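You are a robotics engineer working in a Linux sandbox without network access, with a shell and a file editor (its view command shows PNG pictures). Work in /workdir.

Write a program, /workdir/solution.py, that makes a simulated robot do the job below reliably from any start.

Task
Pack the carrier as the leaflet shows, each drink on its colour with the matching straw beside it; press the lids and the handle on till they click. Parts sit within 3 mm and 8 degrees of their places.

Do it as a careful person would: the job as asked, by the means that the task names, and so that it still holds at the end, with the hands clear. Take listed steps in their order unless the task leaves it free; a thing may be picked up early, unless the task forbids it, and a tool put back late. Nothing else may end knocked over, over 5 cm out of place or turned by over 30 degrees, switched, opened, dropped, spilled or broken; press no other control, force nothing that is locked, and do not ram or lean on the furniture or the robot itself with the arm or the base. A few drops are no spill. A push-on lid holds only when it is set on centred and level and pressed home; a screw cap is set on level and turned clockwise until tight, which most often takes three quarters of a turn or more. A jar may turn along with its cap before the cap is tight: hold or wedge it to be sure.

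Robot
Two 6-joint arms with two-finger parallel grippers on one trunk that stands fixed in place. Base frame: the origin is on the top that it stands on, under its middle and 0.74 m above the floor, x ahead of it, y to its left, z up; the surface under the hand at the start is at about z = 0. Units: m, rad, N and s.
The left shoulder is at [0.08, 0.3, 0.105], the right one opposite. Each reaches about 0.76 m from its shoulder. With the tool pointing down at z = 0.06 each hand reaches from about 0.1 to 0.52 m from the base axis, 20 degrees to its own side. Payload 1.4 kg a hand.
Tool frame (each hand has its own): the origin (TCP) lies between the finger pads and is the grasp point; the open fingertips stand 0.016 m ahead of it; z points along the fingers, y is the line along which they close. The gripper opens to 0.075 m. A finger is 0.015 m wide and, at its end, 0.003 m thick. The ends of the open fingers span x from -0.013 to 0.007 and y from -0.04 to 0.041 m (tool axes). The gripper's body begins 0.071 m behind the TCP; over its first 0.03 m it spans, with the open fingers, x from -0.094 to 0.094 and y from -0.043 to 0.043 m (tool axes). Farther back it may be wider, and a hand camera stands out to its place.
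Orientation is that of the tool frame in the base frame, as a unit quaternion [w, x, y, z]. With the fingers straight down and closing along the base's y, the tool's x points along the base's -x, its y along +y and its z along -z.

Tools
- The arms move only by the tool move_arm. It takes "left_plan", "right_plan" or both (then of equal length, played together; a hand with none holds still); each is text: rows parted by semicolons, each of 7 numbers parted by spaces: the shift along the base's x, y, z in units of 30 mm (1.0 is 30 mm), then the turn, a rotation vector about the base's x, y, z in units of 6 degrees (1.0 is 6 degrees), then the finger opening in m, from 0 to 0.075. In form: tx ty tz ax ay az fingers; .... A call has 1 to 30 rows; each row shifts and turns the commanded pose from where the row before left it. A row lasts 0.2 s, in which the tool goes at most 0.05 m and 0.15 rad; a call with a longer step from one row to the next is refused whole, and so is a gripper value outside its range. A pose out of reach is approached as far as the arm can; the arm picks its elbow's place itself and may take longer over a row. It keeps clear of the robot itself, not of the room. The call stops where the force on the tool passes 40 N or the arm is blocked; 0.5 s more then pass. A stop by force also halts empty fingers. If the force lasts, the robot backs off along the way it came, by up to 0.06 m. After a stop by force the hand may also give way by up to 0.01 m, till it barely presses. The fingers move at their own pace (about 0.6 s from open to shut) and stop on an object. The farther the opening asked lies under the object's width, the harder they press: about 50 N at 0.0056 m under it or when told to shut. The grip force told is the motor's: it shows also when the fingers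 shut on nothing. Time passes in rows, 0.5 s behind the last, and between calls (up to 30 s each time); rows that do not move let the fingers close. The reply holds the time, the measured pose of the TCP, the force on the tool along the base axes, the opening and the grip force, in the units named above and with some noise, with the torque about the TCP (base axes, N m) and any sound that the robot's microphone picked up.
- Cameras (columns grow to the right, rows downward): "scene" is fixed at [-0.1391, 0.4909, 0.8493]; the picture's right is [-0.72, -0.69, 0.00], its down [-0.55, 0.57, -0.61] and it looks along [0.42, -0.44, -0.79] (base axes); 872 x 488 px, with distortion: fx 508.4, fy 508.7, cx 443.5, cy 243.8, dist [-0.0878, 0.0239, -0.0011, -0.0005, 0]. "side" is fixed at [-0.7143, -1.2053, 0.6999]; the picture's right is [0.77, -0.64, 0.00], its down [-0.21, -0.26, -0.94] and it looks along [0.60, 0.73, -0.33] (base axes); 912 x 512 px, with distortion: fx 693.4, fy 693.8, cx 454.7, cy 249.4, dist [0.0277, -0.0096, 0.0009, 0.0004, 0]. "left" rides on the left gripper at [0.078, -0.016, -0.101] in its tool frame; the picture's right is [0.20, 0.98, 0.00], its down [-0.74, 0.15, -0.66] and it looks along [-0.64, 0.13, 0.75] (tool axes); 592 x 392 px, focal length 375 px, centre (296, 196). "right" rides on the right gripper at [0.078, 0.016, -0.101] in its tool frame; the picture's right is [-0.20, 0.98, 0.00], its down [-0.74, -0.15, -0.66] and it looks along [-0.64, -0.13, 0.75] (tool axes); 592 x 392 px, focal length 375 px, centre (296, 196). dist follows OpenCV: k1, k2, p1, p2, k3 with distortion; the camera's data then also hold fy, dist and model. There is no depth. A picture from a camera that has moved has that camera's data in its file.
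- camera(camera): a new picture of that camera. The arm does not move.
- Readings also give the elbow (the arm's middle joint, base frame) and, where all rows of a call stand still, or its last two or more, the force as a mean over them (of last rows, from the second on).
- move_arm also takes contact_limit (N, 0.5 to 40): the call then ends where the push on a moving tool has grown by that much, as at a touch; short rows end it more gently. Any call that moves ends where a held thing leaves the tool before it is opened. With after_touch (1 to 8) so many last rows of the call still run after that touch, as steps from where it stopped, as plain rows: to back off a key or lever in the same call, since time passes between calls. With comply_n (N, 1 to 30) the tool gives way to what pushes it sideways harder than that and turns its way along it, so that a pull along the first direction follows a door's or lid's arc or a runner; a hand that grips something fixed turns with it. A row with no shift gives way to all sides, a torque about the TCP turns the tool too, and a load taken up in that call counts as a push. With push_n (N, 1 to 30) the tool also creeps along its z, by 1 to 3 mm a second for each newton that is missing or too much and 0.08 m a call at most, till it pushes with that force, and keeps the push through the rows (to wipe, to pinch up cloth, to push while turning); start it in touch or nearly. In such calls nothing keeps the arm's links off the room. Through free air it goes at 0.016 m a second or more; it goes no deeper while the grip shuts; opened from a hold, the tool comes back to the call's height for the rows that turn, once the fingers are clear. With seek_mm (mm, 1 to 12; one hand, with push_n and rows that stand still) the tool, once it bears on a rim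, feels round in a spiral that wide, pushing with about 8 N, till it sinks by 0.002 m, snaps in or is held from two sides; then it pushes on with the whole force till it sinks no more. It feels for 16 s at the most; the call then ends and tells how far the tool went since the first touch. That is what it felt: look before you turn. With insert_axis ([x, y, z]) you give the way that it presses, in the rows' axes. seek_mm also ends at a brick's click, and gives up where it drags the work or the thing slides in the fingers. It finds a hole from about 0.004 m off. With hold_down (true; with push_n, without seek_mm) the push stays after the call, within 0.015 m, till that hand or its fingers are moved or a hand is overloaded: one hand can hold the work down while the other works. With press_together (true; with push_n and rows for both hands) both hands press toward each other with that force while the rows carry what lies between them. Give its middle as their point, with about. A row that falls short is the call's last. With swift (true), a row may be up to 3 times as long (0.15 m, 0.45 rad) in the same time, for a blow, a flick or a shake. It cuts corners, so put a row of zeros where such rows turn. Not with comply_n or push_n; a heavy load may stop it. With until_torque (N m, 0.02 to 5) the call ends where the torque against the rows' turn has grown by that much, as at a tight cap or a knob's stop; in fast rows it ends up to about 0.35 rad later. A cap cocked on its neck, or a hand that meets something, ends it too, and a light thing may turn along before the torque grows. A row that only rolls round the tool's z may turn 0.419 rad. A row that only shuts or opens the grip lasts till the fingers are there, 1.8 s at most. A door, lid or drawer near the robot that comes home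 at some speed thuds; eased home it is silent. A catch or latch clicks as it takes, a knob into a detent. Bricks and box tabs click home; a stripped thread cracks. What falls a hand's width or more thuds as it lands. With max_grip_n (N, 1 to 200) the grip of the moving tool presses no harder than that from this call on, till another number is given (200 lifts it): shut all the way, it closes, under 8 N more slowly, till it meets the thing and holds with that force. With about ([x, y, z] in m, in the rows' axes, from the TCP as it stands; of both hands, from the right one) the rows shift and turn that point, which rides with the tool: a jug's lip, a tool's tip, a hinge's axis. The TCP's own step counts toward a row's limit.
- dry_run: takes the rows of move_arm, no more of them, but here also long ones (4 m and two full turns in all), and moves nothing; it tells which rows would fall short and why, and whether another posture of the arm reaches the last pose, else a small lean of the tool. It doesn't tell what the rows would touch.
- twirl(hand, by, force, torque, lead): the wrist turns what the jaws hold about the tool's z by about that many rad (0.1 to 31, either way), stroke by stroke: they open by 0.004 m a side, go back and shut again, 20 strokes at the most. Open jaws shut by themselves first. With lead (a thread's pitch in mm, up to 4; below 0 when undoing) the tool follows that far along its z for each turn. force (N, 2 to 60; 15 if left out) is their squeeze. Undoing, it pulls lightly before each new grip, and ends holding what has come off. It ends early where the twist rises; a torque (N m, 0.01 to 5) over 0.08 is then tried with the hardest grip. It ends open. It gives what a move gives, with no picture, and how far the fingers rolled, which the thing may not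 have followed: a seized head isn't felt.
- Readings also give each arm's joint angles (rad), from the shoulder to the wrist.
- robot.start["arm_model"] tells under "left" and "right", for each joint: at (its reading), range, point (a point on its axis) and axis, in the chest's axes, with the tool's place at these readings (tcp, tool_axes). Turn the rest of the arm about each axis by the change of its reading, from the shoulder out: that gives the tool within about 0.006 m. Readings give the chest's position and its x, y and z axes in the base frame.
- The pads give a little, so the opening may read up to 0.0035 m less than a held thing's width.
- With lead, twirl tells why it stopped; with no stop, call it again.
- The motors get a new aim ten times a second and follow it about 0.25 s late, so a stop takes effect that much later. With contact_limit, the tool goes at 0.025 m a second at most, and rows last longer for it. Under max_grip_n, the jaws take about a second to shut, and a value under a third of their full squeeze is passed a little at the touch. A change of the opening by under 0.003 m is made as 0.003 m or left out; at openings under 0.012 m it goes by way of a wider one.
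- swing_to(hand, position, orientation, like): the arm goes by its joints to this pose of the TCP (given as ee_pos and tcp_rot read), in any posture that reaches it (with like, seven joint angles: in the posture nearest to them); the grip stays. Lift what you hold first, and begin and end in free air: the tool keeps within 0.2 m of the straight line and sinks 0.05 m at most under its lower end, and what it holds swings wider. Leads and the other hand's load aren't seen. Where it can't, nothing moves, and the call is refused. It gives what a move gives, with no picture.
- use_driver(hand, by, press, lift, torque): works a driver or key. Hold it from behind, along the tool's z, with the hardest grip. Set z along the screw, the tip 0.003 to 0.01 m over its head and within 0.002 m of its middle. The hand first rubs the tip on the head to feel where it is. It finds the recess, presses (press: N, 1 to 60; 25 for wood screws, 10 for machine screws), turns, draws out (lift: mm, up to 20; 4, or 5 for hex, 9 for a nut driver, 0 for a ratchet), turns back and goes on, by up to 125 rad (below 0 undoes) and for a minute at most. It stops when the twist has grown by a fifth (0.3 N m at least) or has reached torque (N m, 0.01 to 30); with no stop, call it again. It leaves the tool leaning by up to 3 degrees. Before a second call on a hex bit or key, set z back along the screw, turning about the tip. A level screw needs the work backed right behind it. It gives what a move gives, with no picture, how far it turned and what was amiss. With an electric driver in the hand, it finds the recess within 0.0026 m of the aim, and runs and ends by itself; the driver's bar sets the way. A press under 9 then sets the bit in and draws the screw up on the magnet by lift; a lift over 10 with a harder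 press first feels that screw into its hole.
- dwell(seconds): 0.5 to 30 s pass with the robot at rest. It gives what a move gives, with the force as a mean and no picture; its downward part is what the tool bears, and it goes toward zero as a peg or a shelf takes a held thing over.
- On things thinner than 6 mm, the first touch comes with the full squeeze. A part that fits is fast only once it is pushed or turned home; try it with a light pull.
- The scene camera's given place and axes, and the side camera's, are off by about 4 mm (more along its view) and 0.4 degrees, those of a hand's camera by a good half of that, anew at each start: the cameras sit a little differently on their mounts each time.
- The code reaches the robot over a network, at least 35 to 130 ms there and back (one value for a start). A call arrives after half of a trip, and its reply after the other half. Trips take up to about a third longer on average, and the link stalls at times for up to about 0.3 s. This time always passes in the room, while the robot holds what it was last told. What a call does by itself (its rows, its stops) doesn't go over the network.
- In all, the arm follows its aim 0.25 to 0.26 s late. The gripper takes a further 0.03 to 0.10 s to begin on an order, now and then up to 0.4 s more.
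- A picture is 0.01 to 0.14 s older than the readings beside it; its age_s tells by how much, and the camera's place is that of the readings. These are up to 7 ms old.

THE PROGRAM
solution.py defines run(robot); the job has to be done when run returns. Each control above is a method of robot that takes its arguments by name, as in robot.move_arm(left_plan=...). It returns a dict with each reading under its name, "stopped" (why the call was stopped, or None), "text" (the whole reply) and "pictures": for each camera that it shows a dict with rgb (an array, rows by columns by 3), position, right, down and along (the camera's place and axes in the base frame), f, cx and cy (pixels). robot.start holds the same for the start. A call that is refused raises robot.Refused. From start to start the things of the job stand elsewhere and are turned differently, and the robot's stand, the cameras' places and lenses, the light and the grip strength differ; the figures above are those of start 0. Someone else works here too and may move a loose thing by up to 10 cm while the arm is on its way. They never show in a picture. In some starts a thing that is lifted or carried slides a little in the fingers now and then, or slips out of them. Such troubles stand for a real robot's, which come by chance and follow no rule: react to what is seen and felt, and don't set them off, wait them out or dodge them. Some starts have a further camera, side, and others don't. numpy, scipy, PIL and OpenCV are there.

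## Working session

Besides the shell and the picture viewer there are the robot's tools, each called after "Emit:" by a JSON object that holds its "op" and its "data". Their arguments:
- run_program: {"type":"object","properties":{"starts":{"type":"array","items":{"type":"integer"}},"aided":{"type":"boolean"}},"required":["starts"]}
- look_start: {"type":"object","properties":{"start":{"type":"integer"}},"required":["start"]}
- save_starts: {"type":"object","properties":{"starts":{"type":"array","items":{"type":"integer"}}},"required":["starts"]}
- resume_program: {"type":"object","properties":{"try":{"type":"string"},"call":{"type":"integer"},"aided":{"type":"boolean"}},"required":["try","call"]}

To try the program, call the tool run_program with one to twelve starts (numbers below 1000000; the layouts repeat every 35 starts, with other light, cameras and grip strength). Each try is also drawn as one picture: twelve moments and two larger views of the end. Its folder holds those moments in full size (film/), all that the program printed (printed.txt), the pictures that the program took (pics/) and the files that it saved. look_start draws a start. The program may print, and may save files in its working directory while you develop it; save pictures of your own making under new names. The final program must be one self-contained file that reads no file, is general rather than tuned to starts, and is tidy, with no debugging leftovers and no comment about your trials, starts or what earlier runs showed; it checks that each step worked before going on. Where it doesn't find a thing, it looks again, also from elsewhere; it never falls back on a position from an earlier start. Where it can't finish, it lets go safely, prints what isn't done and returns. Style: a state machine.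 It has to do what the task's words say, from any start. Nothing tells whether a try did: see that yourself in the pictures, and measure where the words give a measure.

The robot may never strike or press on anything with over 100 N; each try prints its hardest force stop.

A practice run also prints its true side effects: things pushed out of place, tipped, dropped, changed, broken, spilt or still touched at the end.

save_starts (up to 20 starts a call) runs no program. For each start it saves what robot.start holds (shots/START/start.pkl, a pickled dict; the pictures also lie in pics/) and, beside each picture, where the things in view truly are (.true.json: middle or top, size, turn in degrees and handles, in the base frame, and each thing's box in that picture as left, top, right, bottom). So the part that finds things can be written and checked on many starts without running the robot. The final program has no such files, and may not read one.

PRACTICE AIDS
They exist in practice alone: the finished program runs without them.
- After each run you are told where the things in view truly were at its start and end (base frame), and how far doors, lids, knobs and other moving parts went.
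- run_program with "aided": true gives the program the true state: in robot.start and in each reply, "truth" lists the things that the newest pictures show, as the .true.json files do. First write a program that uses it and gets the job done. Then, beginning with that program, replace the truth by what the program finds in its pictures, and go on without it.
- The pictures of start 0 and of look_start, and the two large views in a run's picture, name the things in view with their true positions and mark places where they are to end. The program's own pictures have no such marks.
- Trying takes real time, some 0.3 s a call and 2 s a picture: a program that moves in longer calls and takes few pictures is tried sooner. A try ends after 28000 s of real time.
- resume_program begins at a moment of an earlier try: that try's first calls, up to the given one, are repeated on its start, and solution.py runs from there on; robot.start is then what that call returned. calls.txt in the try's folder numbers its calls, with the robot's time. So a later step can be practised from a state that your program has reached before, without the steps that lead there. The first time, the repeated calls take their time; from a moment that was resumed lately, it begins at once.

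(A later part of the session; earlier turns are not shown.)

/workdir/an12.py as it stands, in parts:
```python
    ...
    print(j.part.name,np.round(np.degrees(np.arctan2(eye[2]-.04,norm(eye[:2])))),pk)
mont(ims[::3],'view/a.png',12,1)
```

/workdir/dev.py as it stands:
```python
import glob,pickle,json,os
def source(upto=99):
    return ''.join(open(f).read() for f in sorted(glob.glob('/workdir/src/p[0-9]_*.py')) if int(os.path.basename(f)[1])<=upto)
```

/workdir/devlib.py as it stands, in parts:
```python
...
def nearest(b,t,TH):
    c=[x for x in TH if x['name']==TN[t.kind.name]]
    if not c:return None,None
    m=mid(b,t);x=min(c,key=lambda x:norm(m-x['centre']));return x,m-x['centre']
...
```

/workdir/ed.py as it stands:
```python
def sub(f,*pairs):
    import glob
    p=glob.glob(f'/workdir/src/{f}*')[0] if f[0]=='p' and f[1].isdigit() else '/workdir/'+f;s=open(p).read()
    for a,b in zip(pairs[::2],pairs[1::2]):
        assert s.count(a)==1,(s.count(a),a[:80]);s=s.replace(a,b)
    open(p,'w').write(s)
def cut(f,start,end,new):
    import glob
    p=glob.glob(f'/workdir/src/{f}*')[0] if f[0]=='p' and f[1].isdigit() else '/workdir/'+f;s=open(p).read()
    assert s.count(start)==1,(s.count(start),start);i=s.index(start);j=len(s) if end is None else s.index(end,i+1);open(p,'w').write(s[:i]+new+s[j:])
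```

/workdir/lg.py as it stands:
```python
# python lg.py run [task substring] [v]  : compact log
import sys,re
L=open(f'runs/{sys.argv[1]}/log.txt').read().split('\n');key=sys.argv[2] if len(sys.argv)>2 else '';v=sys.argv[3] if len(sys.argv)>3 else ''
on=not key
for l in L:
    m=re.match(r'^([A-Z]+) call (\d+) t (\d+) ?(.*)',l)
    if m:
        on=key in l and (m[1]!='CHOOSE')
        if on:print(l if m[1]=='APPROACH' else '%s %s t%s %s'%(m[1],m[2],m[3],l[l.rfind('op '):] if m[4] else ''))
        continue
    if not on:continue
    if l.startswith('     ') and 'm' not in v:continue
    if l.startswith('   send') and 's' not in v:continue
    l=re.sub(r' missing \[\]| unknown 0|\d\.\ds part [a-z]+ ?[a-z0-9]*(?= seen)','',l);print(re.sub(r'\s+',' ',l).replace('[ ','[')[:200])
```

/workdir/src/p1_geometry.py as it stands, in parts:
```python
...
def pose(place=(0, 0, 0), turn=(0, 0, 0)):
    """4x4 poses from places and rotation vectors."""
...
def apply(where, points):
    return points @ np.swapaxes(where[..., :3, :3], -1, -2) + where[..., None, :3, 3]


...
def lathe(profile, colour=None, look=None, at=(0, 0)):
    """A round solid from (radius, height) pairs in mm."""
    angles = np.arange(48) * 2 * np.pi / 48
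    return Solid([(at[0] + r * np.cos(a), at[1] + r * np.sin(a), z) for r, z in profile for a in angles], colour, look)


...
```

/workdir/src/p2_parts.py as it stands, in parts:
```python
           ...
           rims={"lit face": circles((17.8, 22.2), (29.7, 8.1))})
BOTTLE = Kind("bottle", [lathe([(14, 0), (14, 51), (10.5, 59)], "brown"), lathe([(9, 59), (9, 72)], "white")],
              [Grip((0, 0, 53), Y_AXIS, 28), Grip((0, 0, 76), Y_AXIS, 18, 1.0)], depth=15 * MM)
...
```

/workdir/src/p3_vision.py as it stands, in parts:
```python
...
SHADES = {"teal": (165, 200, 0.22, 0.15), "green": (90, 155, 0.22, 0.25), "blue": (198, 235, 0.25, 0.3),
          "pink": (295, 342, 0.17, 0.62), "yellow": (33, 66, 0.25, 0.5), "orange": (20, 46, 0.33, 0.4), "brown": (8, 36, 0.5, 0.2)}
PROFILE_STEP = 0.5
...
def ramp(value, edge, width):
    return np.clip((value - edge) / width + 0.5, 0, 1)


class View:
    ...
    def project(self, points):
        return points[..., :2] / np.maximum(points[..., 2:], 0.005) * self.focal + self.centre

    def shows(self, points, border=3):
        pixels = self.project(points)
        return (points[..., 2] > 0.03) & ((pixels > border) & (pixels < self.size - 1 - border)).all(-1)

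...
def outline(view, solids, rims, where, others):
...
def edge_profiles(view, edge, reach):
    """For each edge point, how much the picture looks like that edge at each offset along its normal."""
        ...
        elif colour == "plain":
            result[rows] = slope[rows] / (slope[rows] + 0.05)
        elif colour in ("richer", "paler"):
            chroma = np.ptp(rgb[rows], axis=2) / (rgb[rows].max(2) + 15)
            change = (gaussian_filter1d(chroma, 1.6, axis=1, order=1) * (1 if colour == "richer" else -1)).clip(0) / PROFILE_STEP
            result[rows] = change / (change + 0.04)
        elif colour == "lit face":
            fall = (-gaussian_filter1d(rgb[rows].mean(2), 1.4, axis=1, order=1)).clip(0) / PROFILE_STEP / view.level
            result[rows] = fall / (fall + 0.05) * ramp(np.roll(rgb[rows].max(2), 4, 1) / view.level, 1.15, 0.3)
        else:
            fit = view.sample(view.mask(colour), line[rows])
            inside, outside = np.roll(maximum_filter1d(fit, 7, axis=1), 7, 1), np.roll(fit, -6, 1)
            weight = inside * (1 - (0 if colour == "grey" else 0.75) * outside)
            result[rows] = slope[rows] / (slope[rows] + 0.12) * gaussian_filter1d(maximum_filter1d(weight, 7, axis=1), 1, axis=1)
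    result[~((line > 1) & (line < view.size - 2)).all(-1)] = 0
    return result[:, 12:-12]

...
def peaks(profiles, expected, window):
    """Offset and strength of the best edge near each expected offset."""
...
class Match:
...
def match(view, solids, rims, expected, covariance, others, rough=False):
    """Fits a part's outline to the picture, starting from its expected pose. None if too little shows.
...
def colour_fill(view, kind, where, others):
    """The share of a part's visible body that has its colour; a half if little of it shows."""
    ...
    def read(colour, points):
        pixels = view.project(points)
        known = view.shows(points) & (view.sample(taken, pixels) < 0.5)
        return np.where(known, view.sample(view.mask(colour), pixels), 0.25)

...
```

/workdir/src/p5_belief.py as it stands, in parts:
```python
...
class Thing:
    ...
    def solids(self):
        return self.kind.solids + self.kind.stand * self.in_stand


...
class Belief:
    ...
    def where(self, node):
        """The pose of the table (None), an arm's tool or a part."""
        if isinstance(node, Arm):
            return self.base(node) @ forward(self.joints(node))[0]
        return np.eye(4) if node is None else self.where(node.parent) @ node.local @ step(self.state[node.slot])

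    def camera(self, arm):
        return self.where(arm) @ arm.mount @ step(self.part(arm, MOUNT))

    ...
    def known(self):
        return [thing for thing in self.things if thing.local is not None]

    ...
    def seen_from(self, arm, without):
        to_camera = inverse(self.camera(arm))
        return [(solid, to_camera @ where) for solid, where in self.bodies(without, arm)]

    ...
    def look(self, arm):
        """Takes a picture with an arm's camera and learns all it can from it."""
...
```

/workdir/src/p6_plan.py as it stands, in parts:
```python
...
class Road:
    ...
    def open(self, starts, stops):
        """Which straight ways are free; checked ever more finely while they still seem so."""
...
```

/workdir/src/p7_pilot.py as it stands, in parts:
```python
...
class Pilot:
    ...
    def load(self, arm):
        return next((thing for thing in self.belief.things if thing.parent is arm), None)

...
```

```bash
cd /workdir; cat > an21.py <<'EOF'
import re,sys,collections,numpy as np
first=collections.defaultdict(list);best=collections.defaultdict(list);al=collections.defaultdict(list)
for run in sys.argv[1:]:
    seen={};surv=True
    for l in open(f'runs/{run}/log.txt'):
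        if l.startswith('CHOOSE') and surv:
            surv=False
            for k,v in seen.items():best[k.split()[-1] if 'lid' not in k else 'lid'].append(max(n*(s-.6) for n,s in v))
        m=re.match(r'     (.*) n (\d+) sup ([\d.]+)',l)
        if m:
            k=m[1];kk=k.split()[-1] if 'lid' not in k else 'lid';n,s=int(m[2]),float(m[3])
            if k not in seen:first[kk].append(s)
            seen.setdefault(k,[]).append((n,s));al[kk].append(s)
np.set_printoptions(precision=2,suppress=True,linewidth=200)
for k in first:print(k,'first',np.sort(first[k])[:8],'bestmerit',np.sort(best[k])[:6].round(),'all pct',np.percentile(al[k],[1,5,25,50]))
EOF
python an21.py 011_start{0..7}
```

```text
fingers first [0.87 0.9  0.91 0.91 0.93 0.93 0.96 0.97] bestmerit [74. 80. 83. 83. 84. 86.] all pct [0.84 0.85 0.9  0.91]
carrier first [0.94 0.94 0.98 0.99 0.99 0.99 0.99 1.  ] bestmerit [108. 147. 225. 226. 228. 230.] all pct [0.8  0.87 0.94 0.97]
drink first [0.77 0.87 0.89 0.9  0.94 0.95 0.95 0.95] bestmerit [12. 22. 22. 22. 24. 27.] all pct [0.77 0.85 0.94 0.97]
lid first [0.78 0.82 0.83 0.83 0.83 0.84 0.84 0.85] bestmerit [27. 40. 40. 42. 42. 43.] all pct [0.64 0.73 0.84 0.9 ]
straw first [0.82 0.85 0.87 0.92 0.93 0.94 0.94 0.94] bestmerit [12. 17. 17. 19. 20. 21.] all pct [0.71 0.84 0.95 0.98]
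pack first [0.96 1.   1.   1.   1.   1.   1.   1.  ] bestmerit [10. 20. 22. 22. 23. 25.] all pct [0.71 0.88 1.   1.  ]
bottle first [0.77 0.86 0.88 0.9  0.92 0.93 0.93 0.94] bestmerit [12. 13. 14. 15. 15. 17.] all pct [0.56 0.59 0.69 0.79]
handle first [0.76 0.93 0.94 0.98 0.99 0.99 0.99 1.  ] bestmerit [31. 42. 42. 45. 47. 66.] all pct [0.73 0.79 0.91 0.99]
```

```bash
cd /workdir
grep -h "missing \['" runs/011_start*/log.txt | sed 's/.*missing//' | sort | uniq -c | sort -rn | head; for r in 2 6 7; do python lg.py 011_start$r bottle m | grep -E "bottle n|^ look" | cut -c1-32 | tr '\n' ' '; echo; done
```

```text
     16  ['lid 1'] unknown 0
     14  ['green drink'] unknown 0
     12  ['lid 4'] unknown 0
     11  ['pink straw'] unknown 0
      8  ['pink drink'] unknown 0
      4  ['pink drink', 'lid 1'] unknown 0
      3  ['green drink', 'pink drink'] unknown 0
      3  ['green drink', 'pink drink', 'lid 1'] unknown 0
      2  ['green drink', 'lid 3'] unknown 0
      1  ['green drink'] unknown 10
 bottle n 72 sup 0.88 nis 5 [-1.  look 94 left seen 1 true [425.   bottle n 91 sup 0.80 nis 2 [-0.  look 95 left seen 1 true [425.   bottle n 107 sup 0.75 nis 2 [-0  look 96 left seen 1 true [425.   bottle n 91 sup 0.84 nis 2 [2.2  look 97 left seen 1 true [423.   look 98 left seen 0 true [235.   look 99 left seen 0 true [236.   look 100 left seen 0 true [237.  bottle n 66 sup 0.77 nis 6 [-0.  look 101 left seen 1 true [236. 
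 bottle n 69 sup 0.71 nis 5 [-0.  look 87 left seen 1 true [410.   bottle n 89 sup 0.75 nis 2 [-0.  look 88 left seen 1 true [410.   bottle n 101 sup 0.75 nis 4 [0.  look 89 left seen 1 true [410.   bottle n 91 sup 0.73 nis 1 [0.9  look 90 left seen 1 true [407.   bottle n 60 sup 0.77 nis 1 [-0.  look 91 left seen 1 true [343.   bottle n 63 sup 0.59 nis 1 [0.1  look 92 left seen 1 true [342.   bottle n 42 sup 0.67 nis 4 [-0.  look 93 right seen 1 true [342.  bottle n 35 sup 0.83 nis 1 [0.1  look 94 left seen 1 true [346.   bottle n 42 sup 0.69 nis 4 [-0.  look 95 left seen 1 true [346.  
 bottle n 89 sup 0.78 nis 3 [-0.  look 78 left seen 1 true [430.   bottle n 104 sup 0.57 nis 1 [-0  look 79 left seen 1 true [430.   look 80 left seen 0 true [430.   look 81 left seen 0 true [434.   look 82 left seen 0 true [346.   look 83 left seen 0 true [346.   bottle n 34 sup 0.91 nis 3 [-0.  look 84 right seen 1 true [346.  look 85 left seen 0 true [345.   look 86 left seen 0 true [345.  
```

```bash
cd /workdir; cat > zoom.py <<'EOF'
# python zoom.py name run:look ... : zoomed overlay of one thing, after re-running the look with the current code
from rp import *
name=sys.argv[1];ims=[]
for a in sys.argv[2:]:
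    run,k=a.split(':');d=load(f'runs/{run}/st/look%03d.pkl'%int(k));j=d['job'];b=j.belief;arm=next(x for x in j.arms if x.side==d['side']);arm.shoot=lambda:d['pic']
    for t in b.things:t.__dict__.setdefault('seats',[])
    t=next(t for t in b.things if t.name==name) if name!='part' else j.part
    v=b.look(arm);bodies=b.seen_from(arm,[t]);f=b.fit(v,arm,t,bodies);w=f.where if f else inverse(b.camera(arm))@b.where(t)
    e=outline(v,t.solids,t.kind.rims,w,bodies);P=v.project(e.points);c=P.mean(0) if len(P) else v.centre;h=max(np.abs(P-c).max()+12,50) if len(P) else 200;s=200/h
    M=np.array([[s,0,200-s*c[0]],[0,s,200-s*c[1]]]);im=cv2.warpAffine(np.clip(v.rgb[...,::-1],0,255).astype(np.uint8),M,(400,400),flags=cv2.INTER_CUBIC)
    if len(P):
        off,st=peaks(edge_profiles(v,e,4),np.zeros(len(P)),1.2)
        for p,o,q in zip(P,off,st):cv2.circle(im,tuple(np.rint(M@[*p,1]).astype(int)),1,(0,255,0) if q>.3 and abs(o)<1.5 else (0,200,255) if q>.3 else(0,0,255),-1)
    cv2.putText(im,a[4:]+(' n%d s%.2f f%.2f'%(f.count,f.support,colour_fill(v,t.kind,f.where,bodies)) if f else ''),(2,14),0,.5,(0,255,255));ims.append(im)
while len(ims)%4:ims.append(ims[0]*0)
cv2.imwrite('view/a.png',np.vstack([np.hstack(ims[k:k+4]) for k in range(0,len(ims),4)]))
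EOF
OMP_NUM_THREADS=1 python zoom.py bottle 011_start7:78 011_start7:79 011_start7:80 011_start7:82 011_start2:96 011_start2:98 011_start6:92 011_start7:86; for s in 0 1 2 3 4 5 6 7; do grep "missing \['" runs/011_start$s/log.txt | awk -v s=$s '{m=$0;sub(/.*missing/,"",m);if(m!=p)print s,$2,$3,m;p=m}'; done
```

```text
0 62 right  ['lid 4'] unknown 0
0 83 left  ['green drink', 'lid 3'] unknown 0
0 85 left  ['green drink', 'pink drink'] unknown 0
0 86 left  ['green drink'] unknown 0
2 86 left  ['green drink', 'pink drink'] unknown 0
2 87 left  ['green drink', 'pink drink', 'lid 1'] unknown 0
2 90 left  ['green drink', 'pink drink'] unknown 0
2 92 left  ['pink drink', 'lid 1'] unknown 0
2 93 left  ['pink drink'] unknown 0
2 117 left  ['pink drink', 'lid 1'] unknown 0
2 120 right  ['lid 1'] unknown 0
3 83 left  ['pink drink'] unknown 0
4 47 left  ['lid 4'] unknown 0
4 82 left  ['lid 1'] unknown 0
6 4 left  ['green drink'] unknown 10
6 84 left  ['green drink'] unknown 0
7 61 left  ['lid 4'] unknown 0
7 71 left  ['pink straw'] unknown 0
7 91 left  ['lid 1'] unknown 0
```

View /workdir/view/a.png

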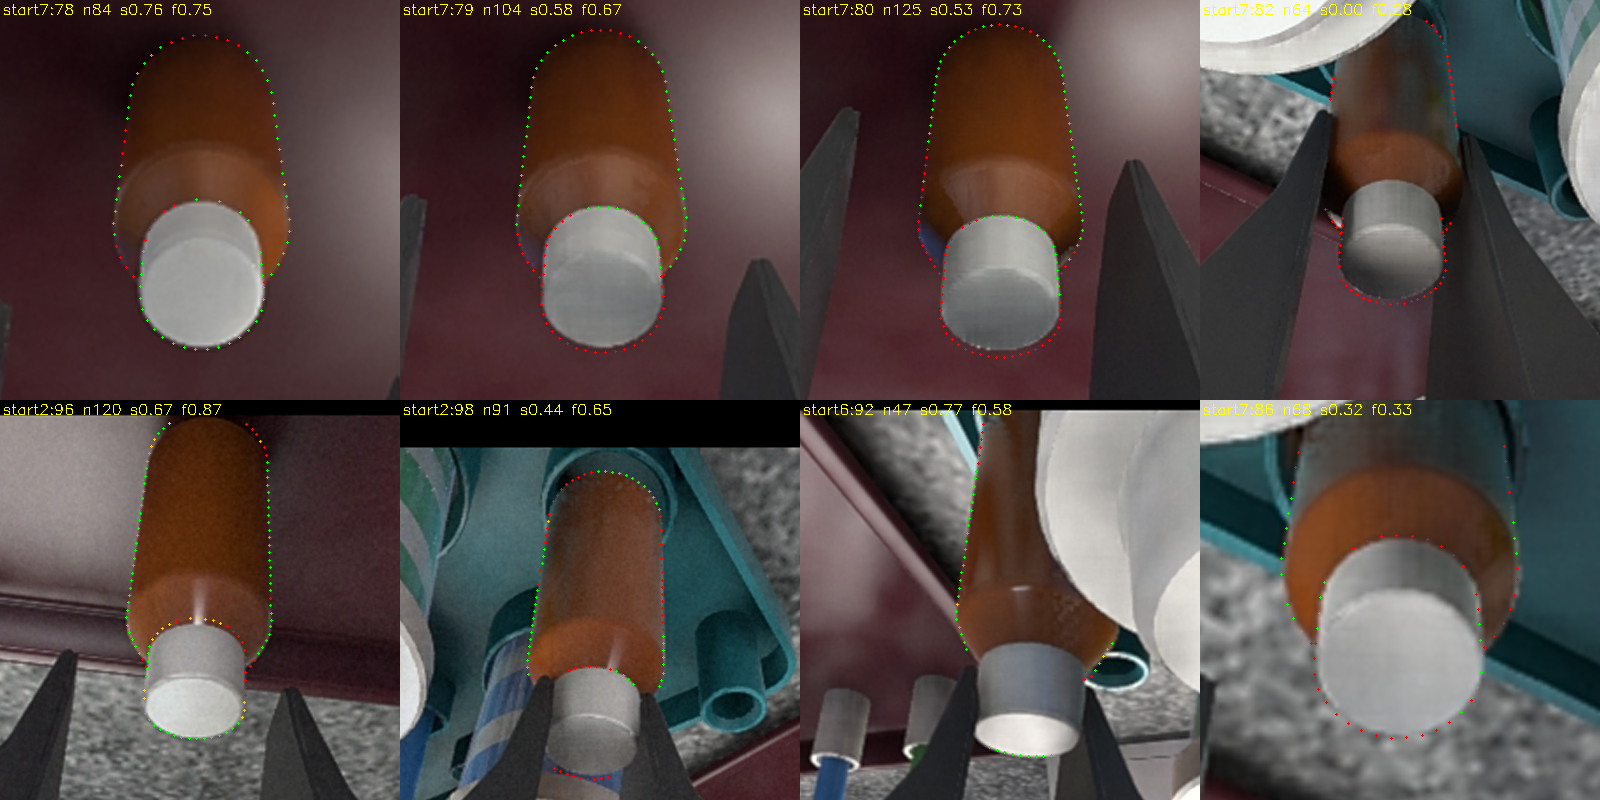

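```bash
cd /workdir; python - <<'EOF'
s=open('zoom.py').read()
s=s.replace("name=sys.argv[1];ims=[]\nfor a in sys.argv[2:]:\n    run,k=a.split(':');","ims=[]\nfor a in sys.argv[1:]:\n    run,k,name=a.split(':');name=name.replace('_',' ');")
open('zoom.py','w').write(s)
EOF
OMP_NUM_THREADS=1 python zoom.py 011_start0:83:green_drink 011_start0:83:lid_3 011_start2:86:pink_drink 011_start2:87:lid_1 011_start7:61:lid_4 011_start7:71:pink_straw 011_start7:91:lid_1 011_start0:62:lid_4
```

```text
(no output)
```

View /workdir/view/a.png

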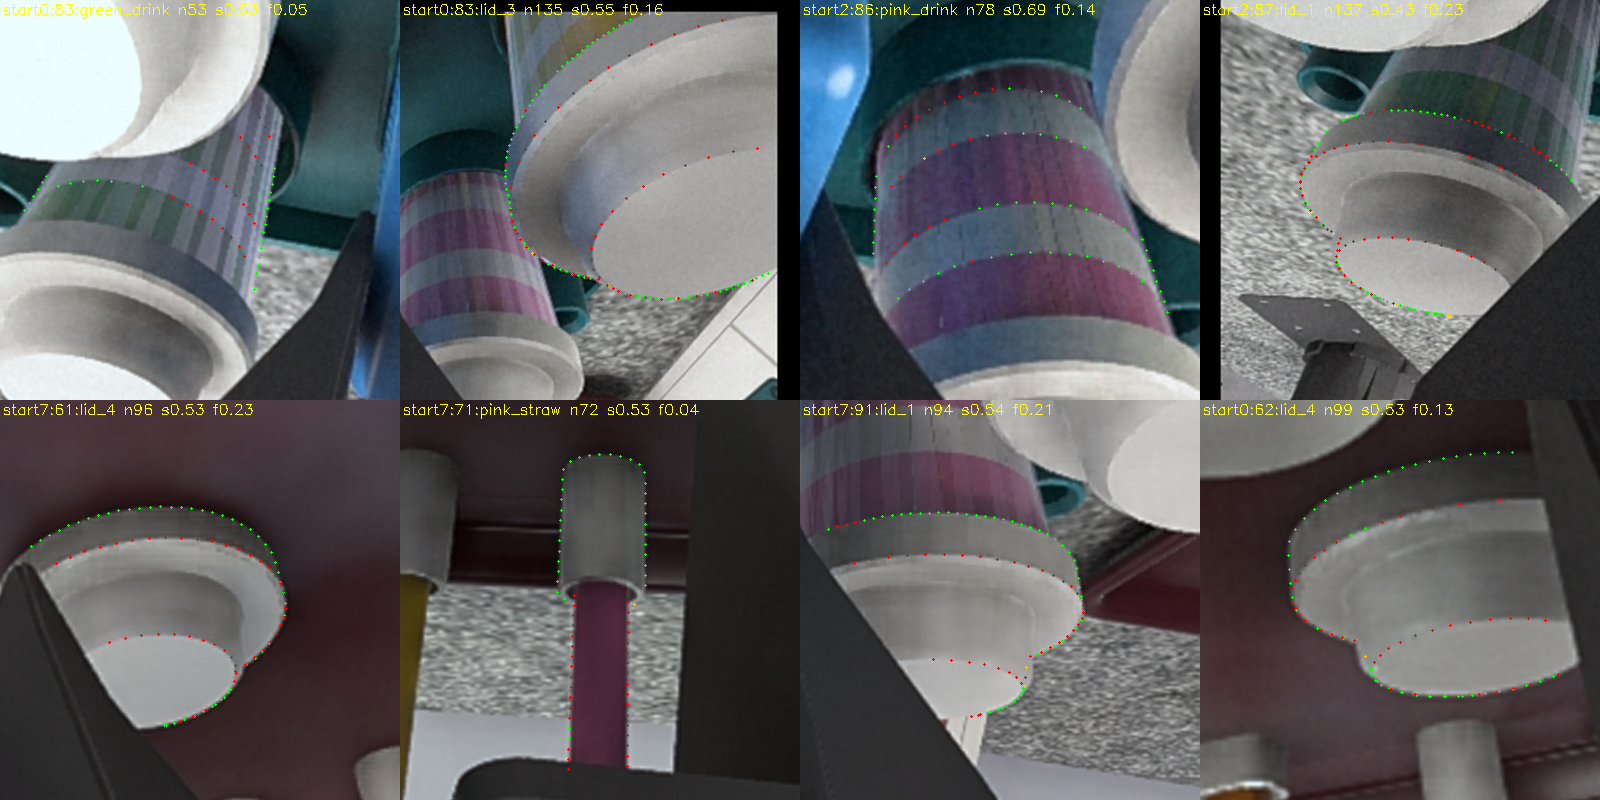

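```bash
cd /workdir; python - <<'EOF'
from ed import *
sub('p2','lathe([(14, 0), (14, 51), (10.5, 59)], "brown"), lathe([(9, 59), (9, 72)], "white")','lathe([(14, 0), (14, 51), (10.5, 59)], "brown", "plain"), lathe([(9, 59), (9, 72)], "white", "grey")')
sub('p3','ramp(np.roll(rgb[rows].max(2), 4, 1) / view.level, 1.15, 0.3)','ramp(np.roll(rgb[rows].max(2), 4, 1) / view.level, 0.85, 0.3)','"pink": (295, 342, 0.17, 0.62)','"pink": (290, 340, 0.17, 0.5)')
EOF
cat > an22.py <<'EOF'
from rp import *
R=[];rng=np.random.default_rng(1)
for run in sys.argv[2:]:
    F=sorted(glob.glob(f'runs/{run}/st/look*.pkl'))
    for f in F[16:-8:2]:
        d=load(f);j=d['job'];b=j.belief;arm=next(x for x in j.arms if x.side==d['side']);arm.shoot=lambda:d['pic'];v=b.look(arm)
        for t in b.known():
            if t is b.carrier or isinstance(t.parent,Arm) or rng.random()<.4 and t is not j.part:continue
            x,e=nearest(b,t,d['truth'])
            if x is None or norm(e)>.03:continue
            def ev(tag):
                A=apply(inverse(b.camera(arm))@b.where(t),t.kind.solids[0].skin)
                if not v.shows(A,-30).any() or A[:,2].min()>.65:return
                bodies=b.seen_from(arm,[t]);m=b.fit(v,arm,t,bodies)
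                if m and m.count>40:R.append((t.kind.name,t.parent is not None,tag,m.count,m.support,colour_fill(v,t.kind,m.where,bodies),f[9:15]+':'+f[-7:-4]+':'+t.name))
            ev(1);keep=t.parent,t.local
            # absent: same kind, where there is none
            if t.parent is None:
                a=rng.uniform(0,6.3);t.local=pose(np.array([np.cos(a),np.sin(a),0])*rng.uniform(.03,.06))@t.local
                if min(norm((b.where(o)-b.where(t))[:2,3]) for o in b.known() if o is not t)>.05:ev(0)
                task=next((k for k in j.tasks if t in k.parts and not k.done and k is not j.task and (k.host is b.carrier or k.host.parent is b.carrier)),None)
                if task:t.parent,t.local,s0=task.host,task.local,t.in_stand;t.in_stand=False;ev(0);t.in_stand=s0
            t.parent,t.local=keep
pickle.dump(R,open(sys.argv[1],'wb'))
EOF
export OMP_NUM_THREADS=1; timeout 560 python an22.py /tmp/r1.pkl 011_start{0,2,3,4} & timeout 560 python an22.py /tmp/r2.pkl 011_start{5,6,7}; wait
cat > an23.py <<'EOF'
import pickle,numpy as np
R=pickle.load(open('/tmp/r1.pkl','rb'))+pickle.load(open('/tmp/r2.pkl','rb'));np.set_printoptions(precision=2,suppress=True)
for k in sorted({r[:3] for r in R}):
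    a=np.array([r[3:6] for r in R if r[:3]==k]);p=[0,2,10,50] if k[2] else [100,98,90,50];print(k,len(a),'sup',np.percentile(a[:,1],p),'fill',np.percentile(a[:,2],p))
EOF
python an23.py
```

```text
('bottle', False, 0) 27 sup [0.55 0.54 0.53 0.35] fill [0.46 0.42 0.34 0.03]
('bottle', False, 1) 23 sup [0.85 0.85 0.89 0.95] fill [0.5  0.57 0.7  0.88]
('bottle', True, 0) 16 sup [0.63 0.62 0.56 0.32] fill [0.18 0.15 0.08 0.02]
('bottle', True, 1) 7 sup [0.85 0.85 0.86 1.  ] fill [0.39 0.39 0.4  0.49]
('drink', False, 0) 41 sup [0.64 0.52 0.36 0.21] fill [0.84 0.81 0.68 0.15]
('drink', False, 1) 47 sup [0.89 0.9  0.94 0.98] fill [0.48 0.49 0.56 0.68]
('drink', True, 0) 17 sup [0.48 0.48 0.46 0.36] fill [0.22 0.21 0.17 0.08]
('drink', True, 1) 163 sup [0.37 0.74 0.86 0.96] fill [0.06 0.17 0.3  0.57]
('handle', False, 0) 31 sup [0.8  0.68 0.18 0.01] fill [0.9  0.78 0.51 0.27]
('handle', False, 1) 32 sup [0.8  0.84 0.9  1.  ] fill [0.37 0.39 0.88 0.96]
('handle', True, 0) 68 sup [0.18 0.13 0.07 0.01] fill [0.13 0.13 0.09 0.03]
('ice pack', False, 0) 33 sup [0.1  0.07 0.04 0.  ] fill [0.88 0.85 0.73 0.24]
('ice pack', False, 1) 28 sup [0.97 0.97 0.98 1.  ] fill [0.65 0.79 0.97 0.99]
('ice pack', True, 0) 32 sup [0.1  0.09 0.07 0.  ] fill [0.12 0.11 0.05 0.02]
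('ice pack', True, 1) 4 sup [0.98 0.98 0.98 0.99] fill [0.98 0.98 0.98 0.99]
('lid', False, 0) 104 sup [0.27 0.24 0.2  0.07] fill [0.75 0.61 0.48 0.2 ]
('lid', False, 1) 119 sup [0.8  0.85 0.89 0.95] fill [0.16 0.25 0.52 0.79]
('lid', True, 0) 85 sup [0.71 0.63 0.51 0.36] fill [0.97 0.92 0.83 0.37]
('lid', True, 1) 111 sup [0.49 0.71 0.8  0.92] fill [0.15 0.21 0.45 0.83]
('straw', False, 0) 73 sup [0.79 0.29 0.19 0.03] fill [0.95 0.85 0.36 0.03]
('straw', False, 1) 144 sup [0.6  0.73 0.93 0.98] fill [0.22 0.5  0.65 0.8 ]
('straw', True, 0) 119 sup [0.58 0.19 0.09 0.  ] fill [0.7  0.46 0.16 0.04]
('straw', True, 1) 20 sup [0.95 0.97 1.   1.  ] fill [0.92 0.92 0.93 0.96]
```

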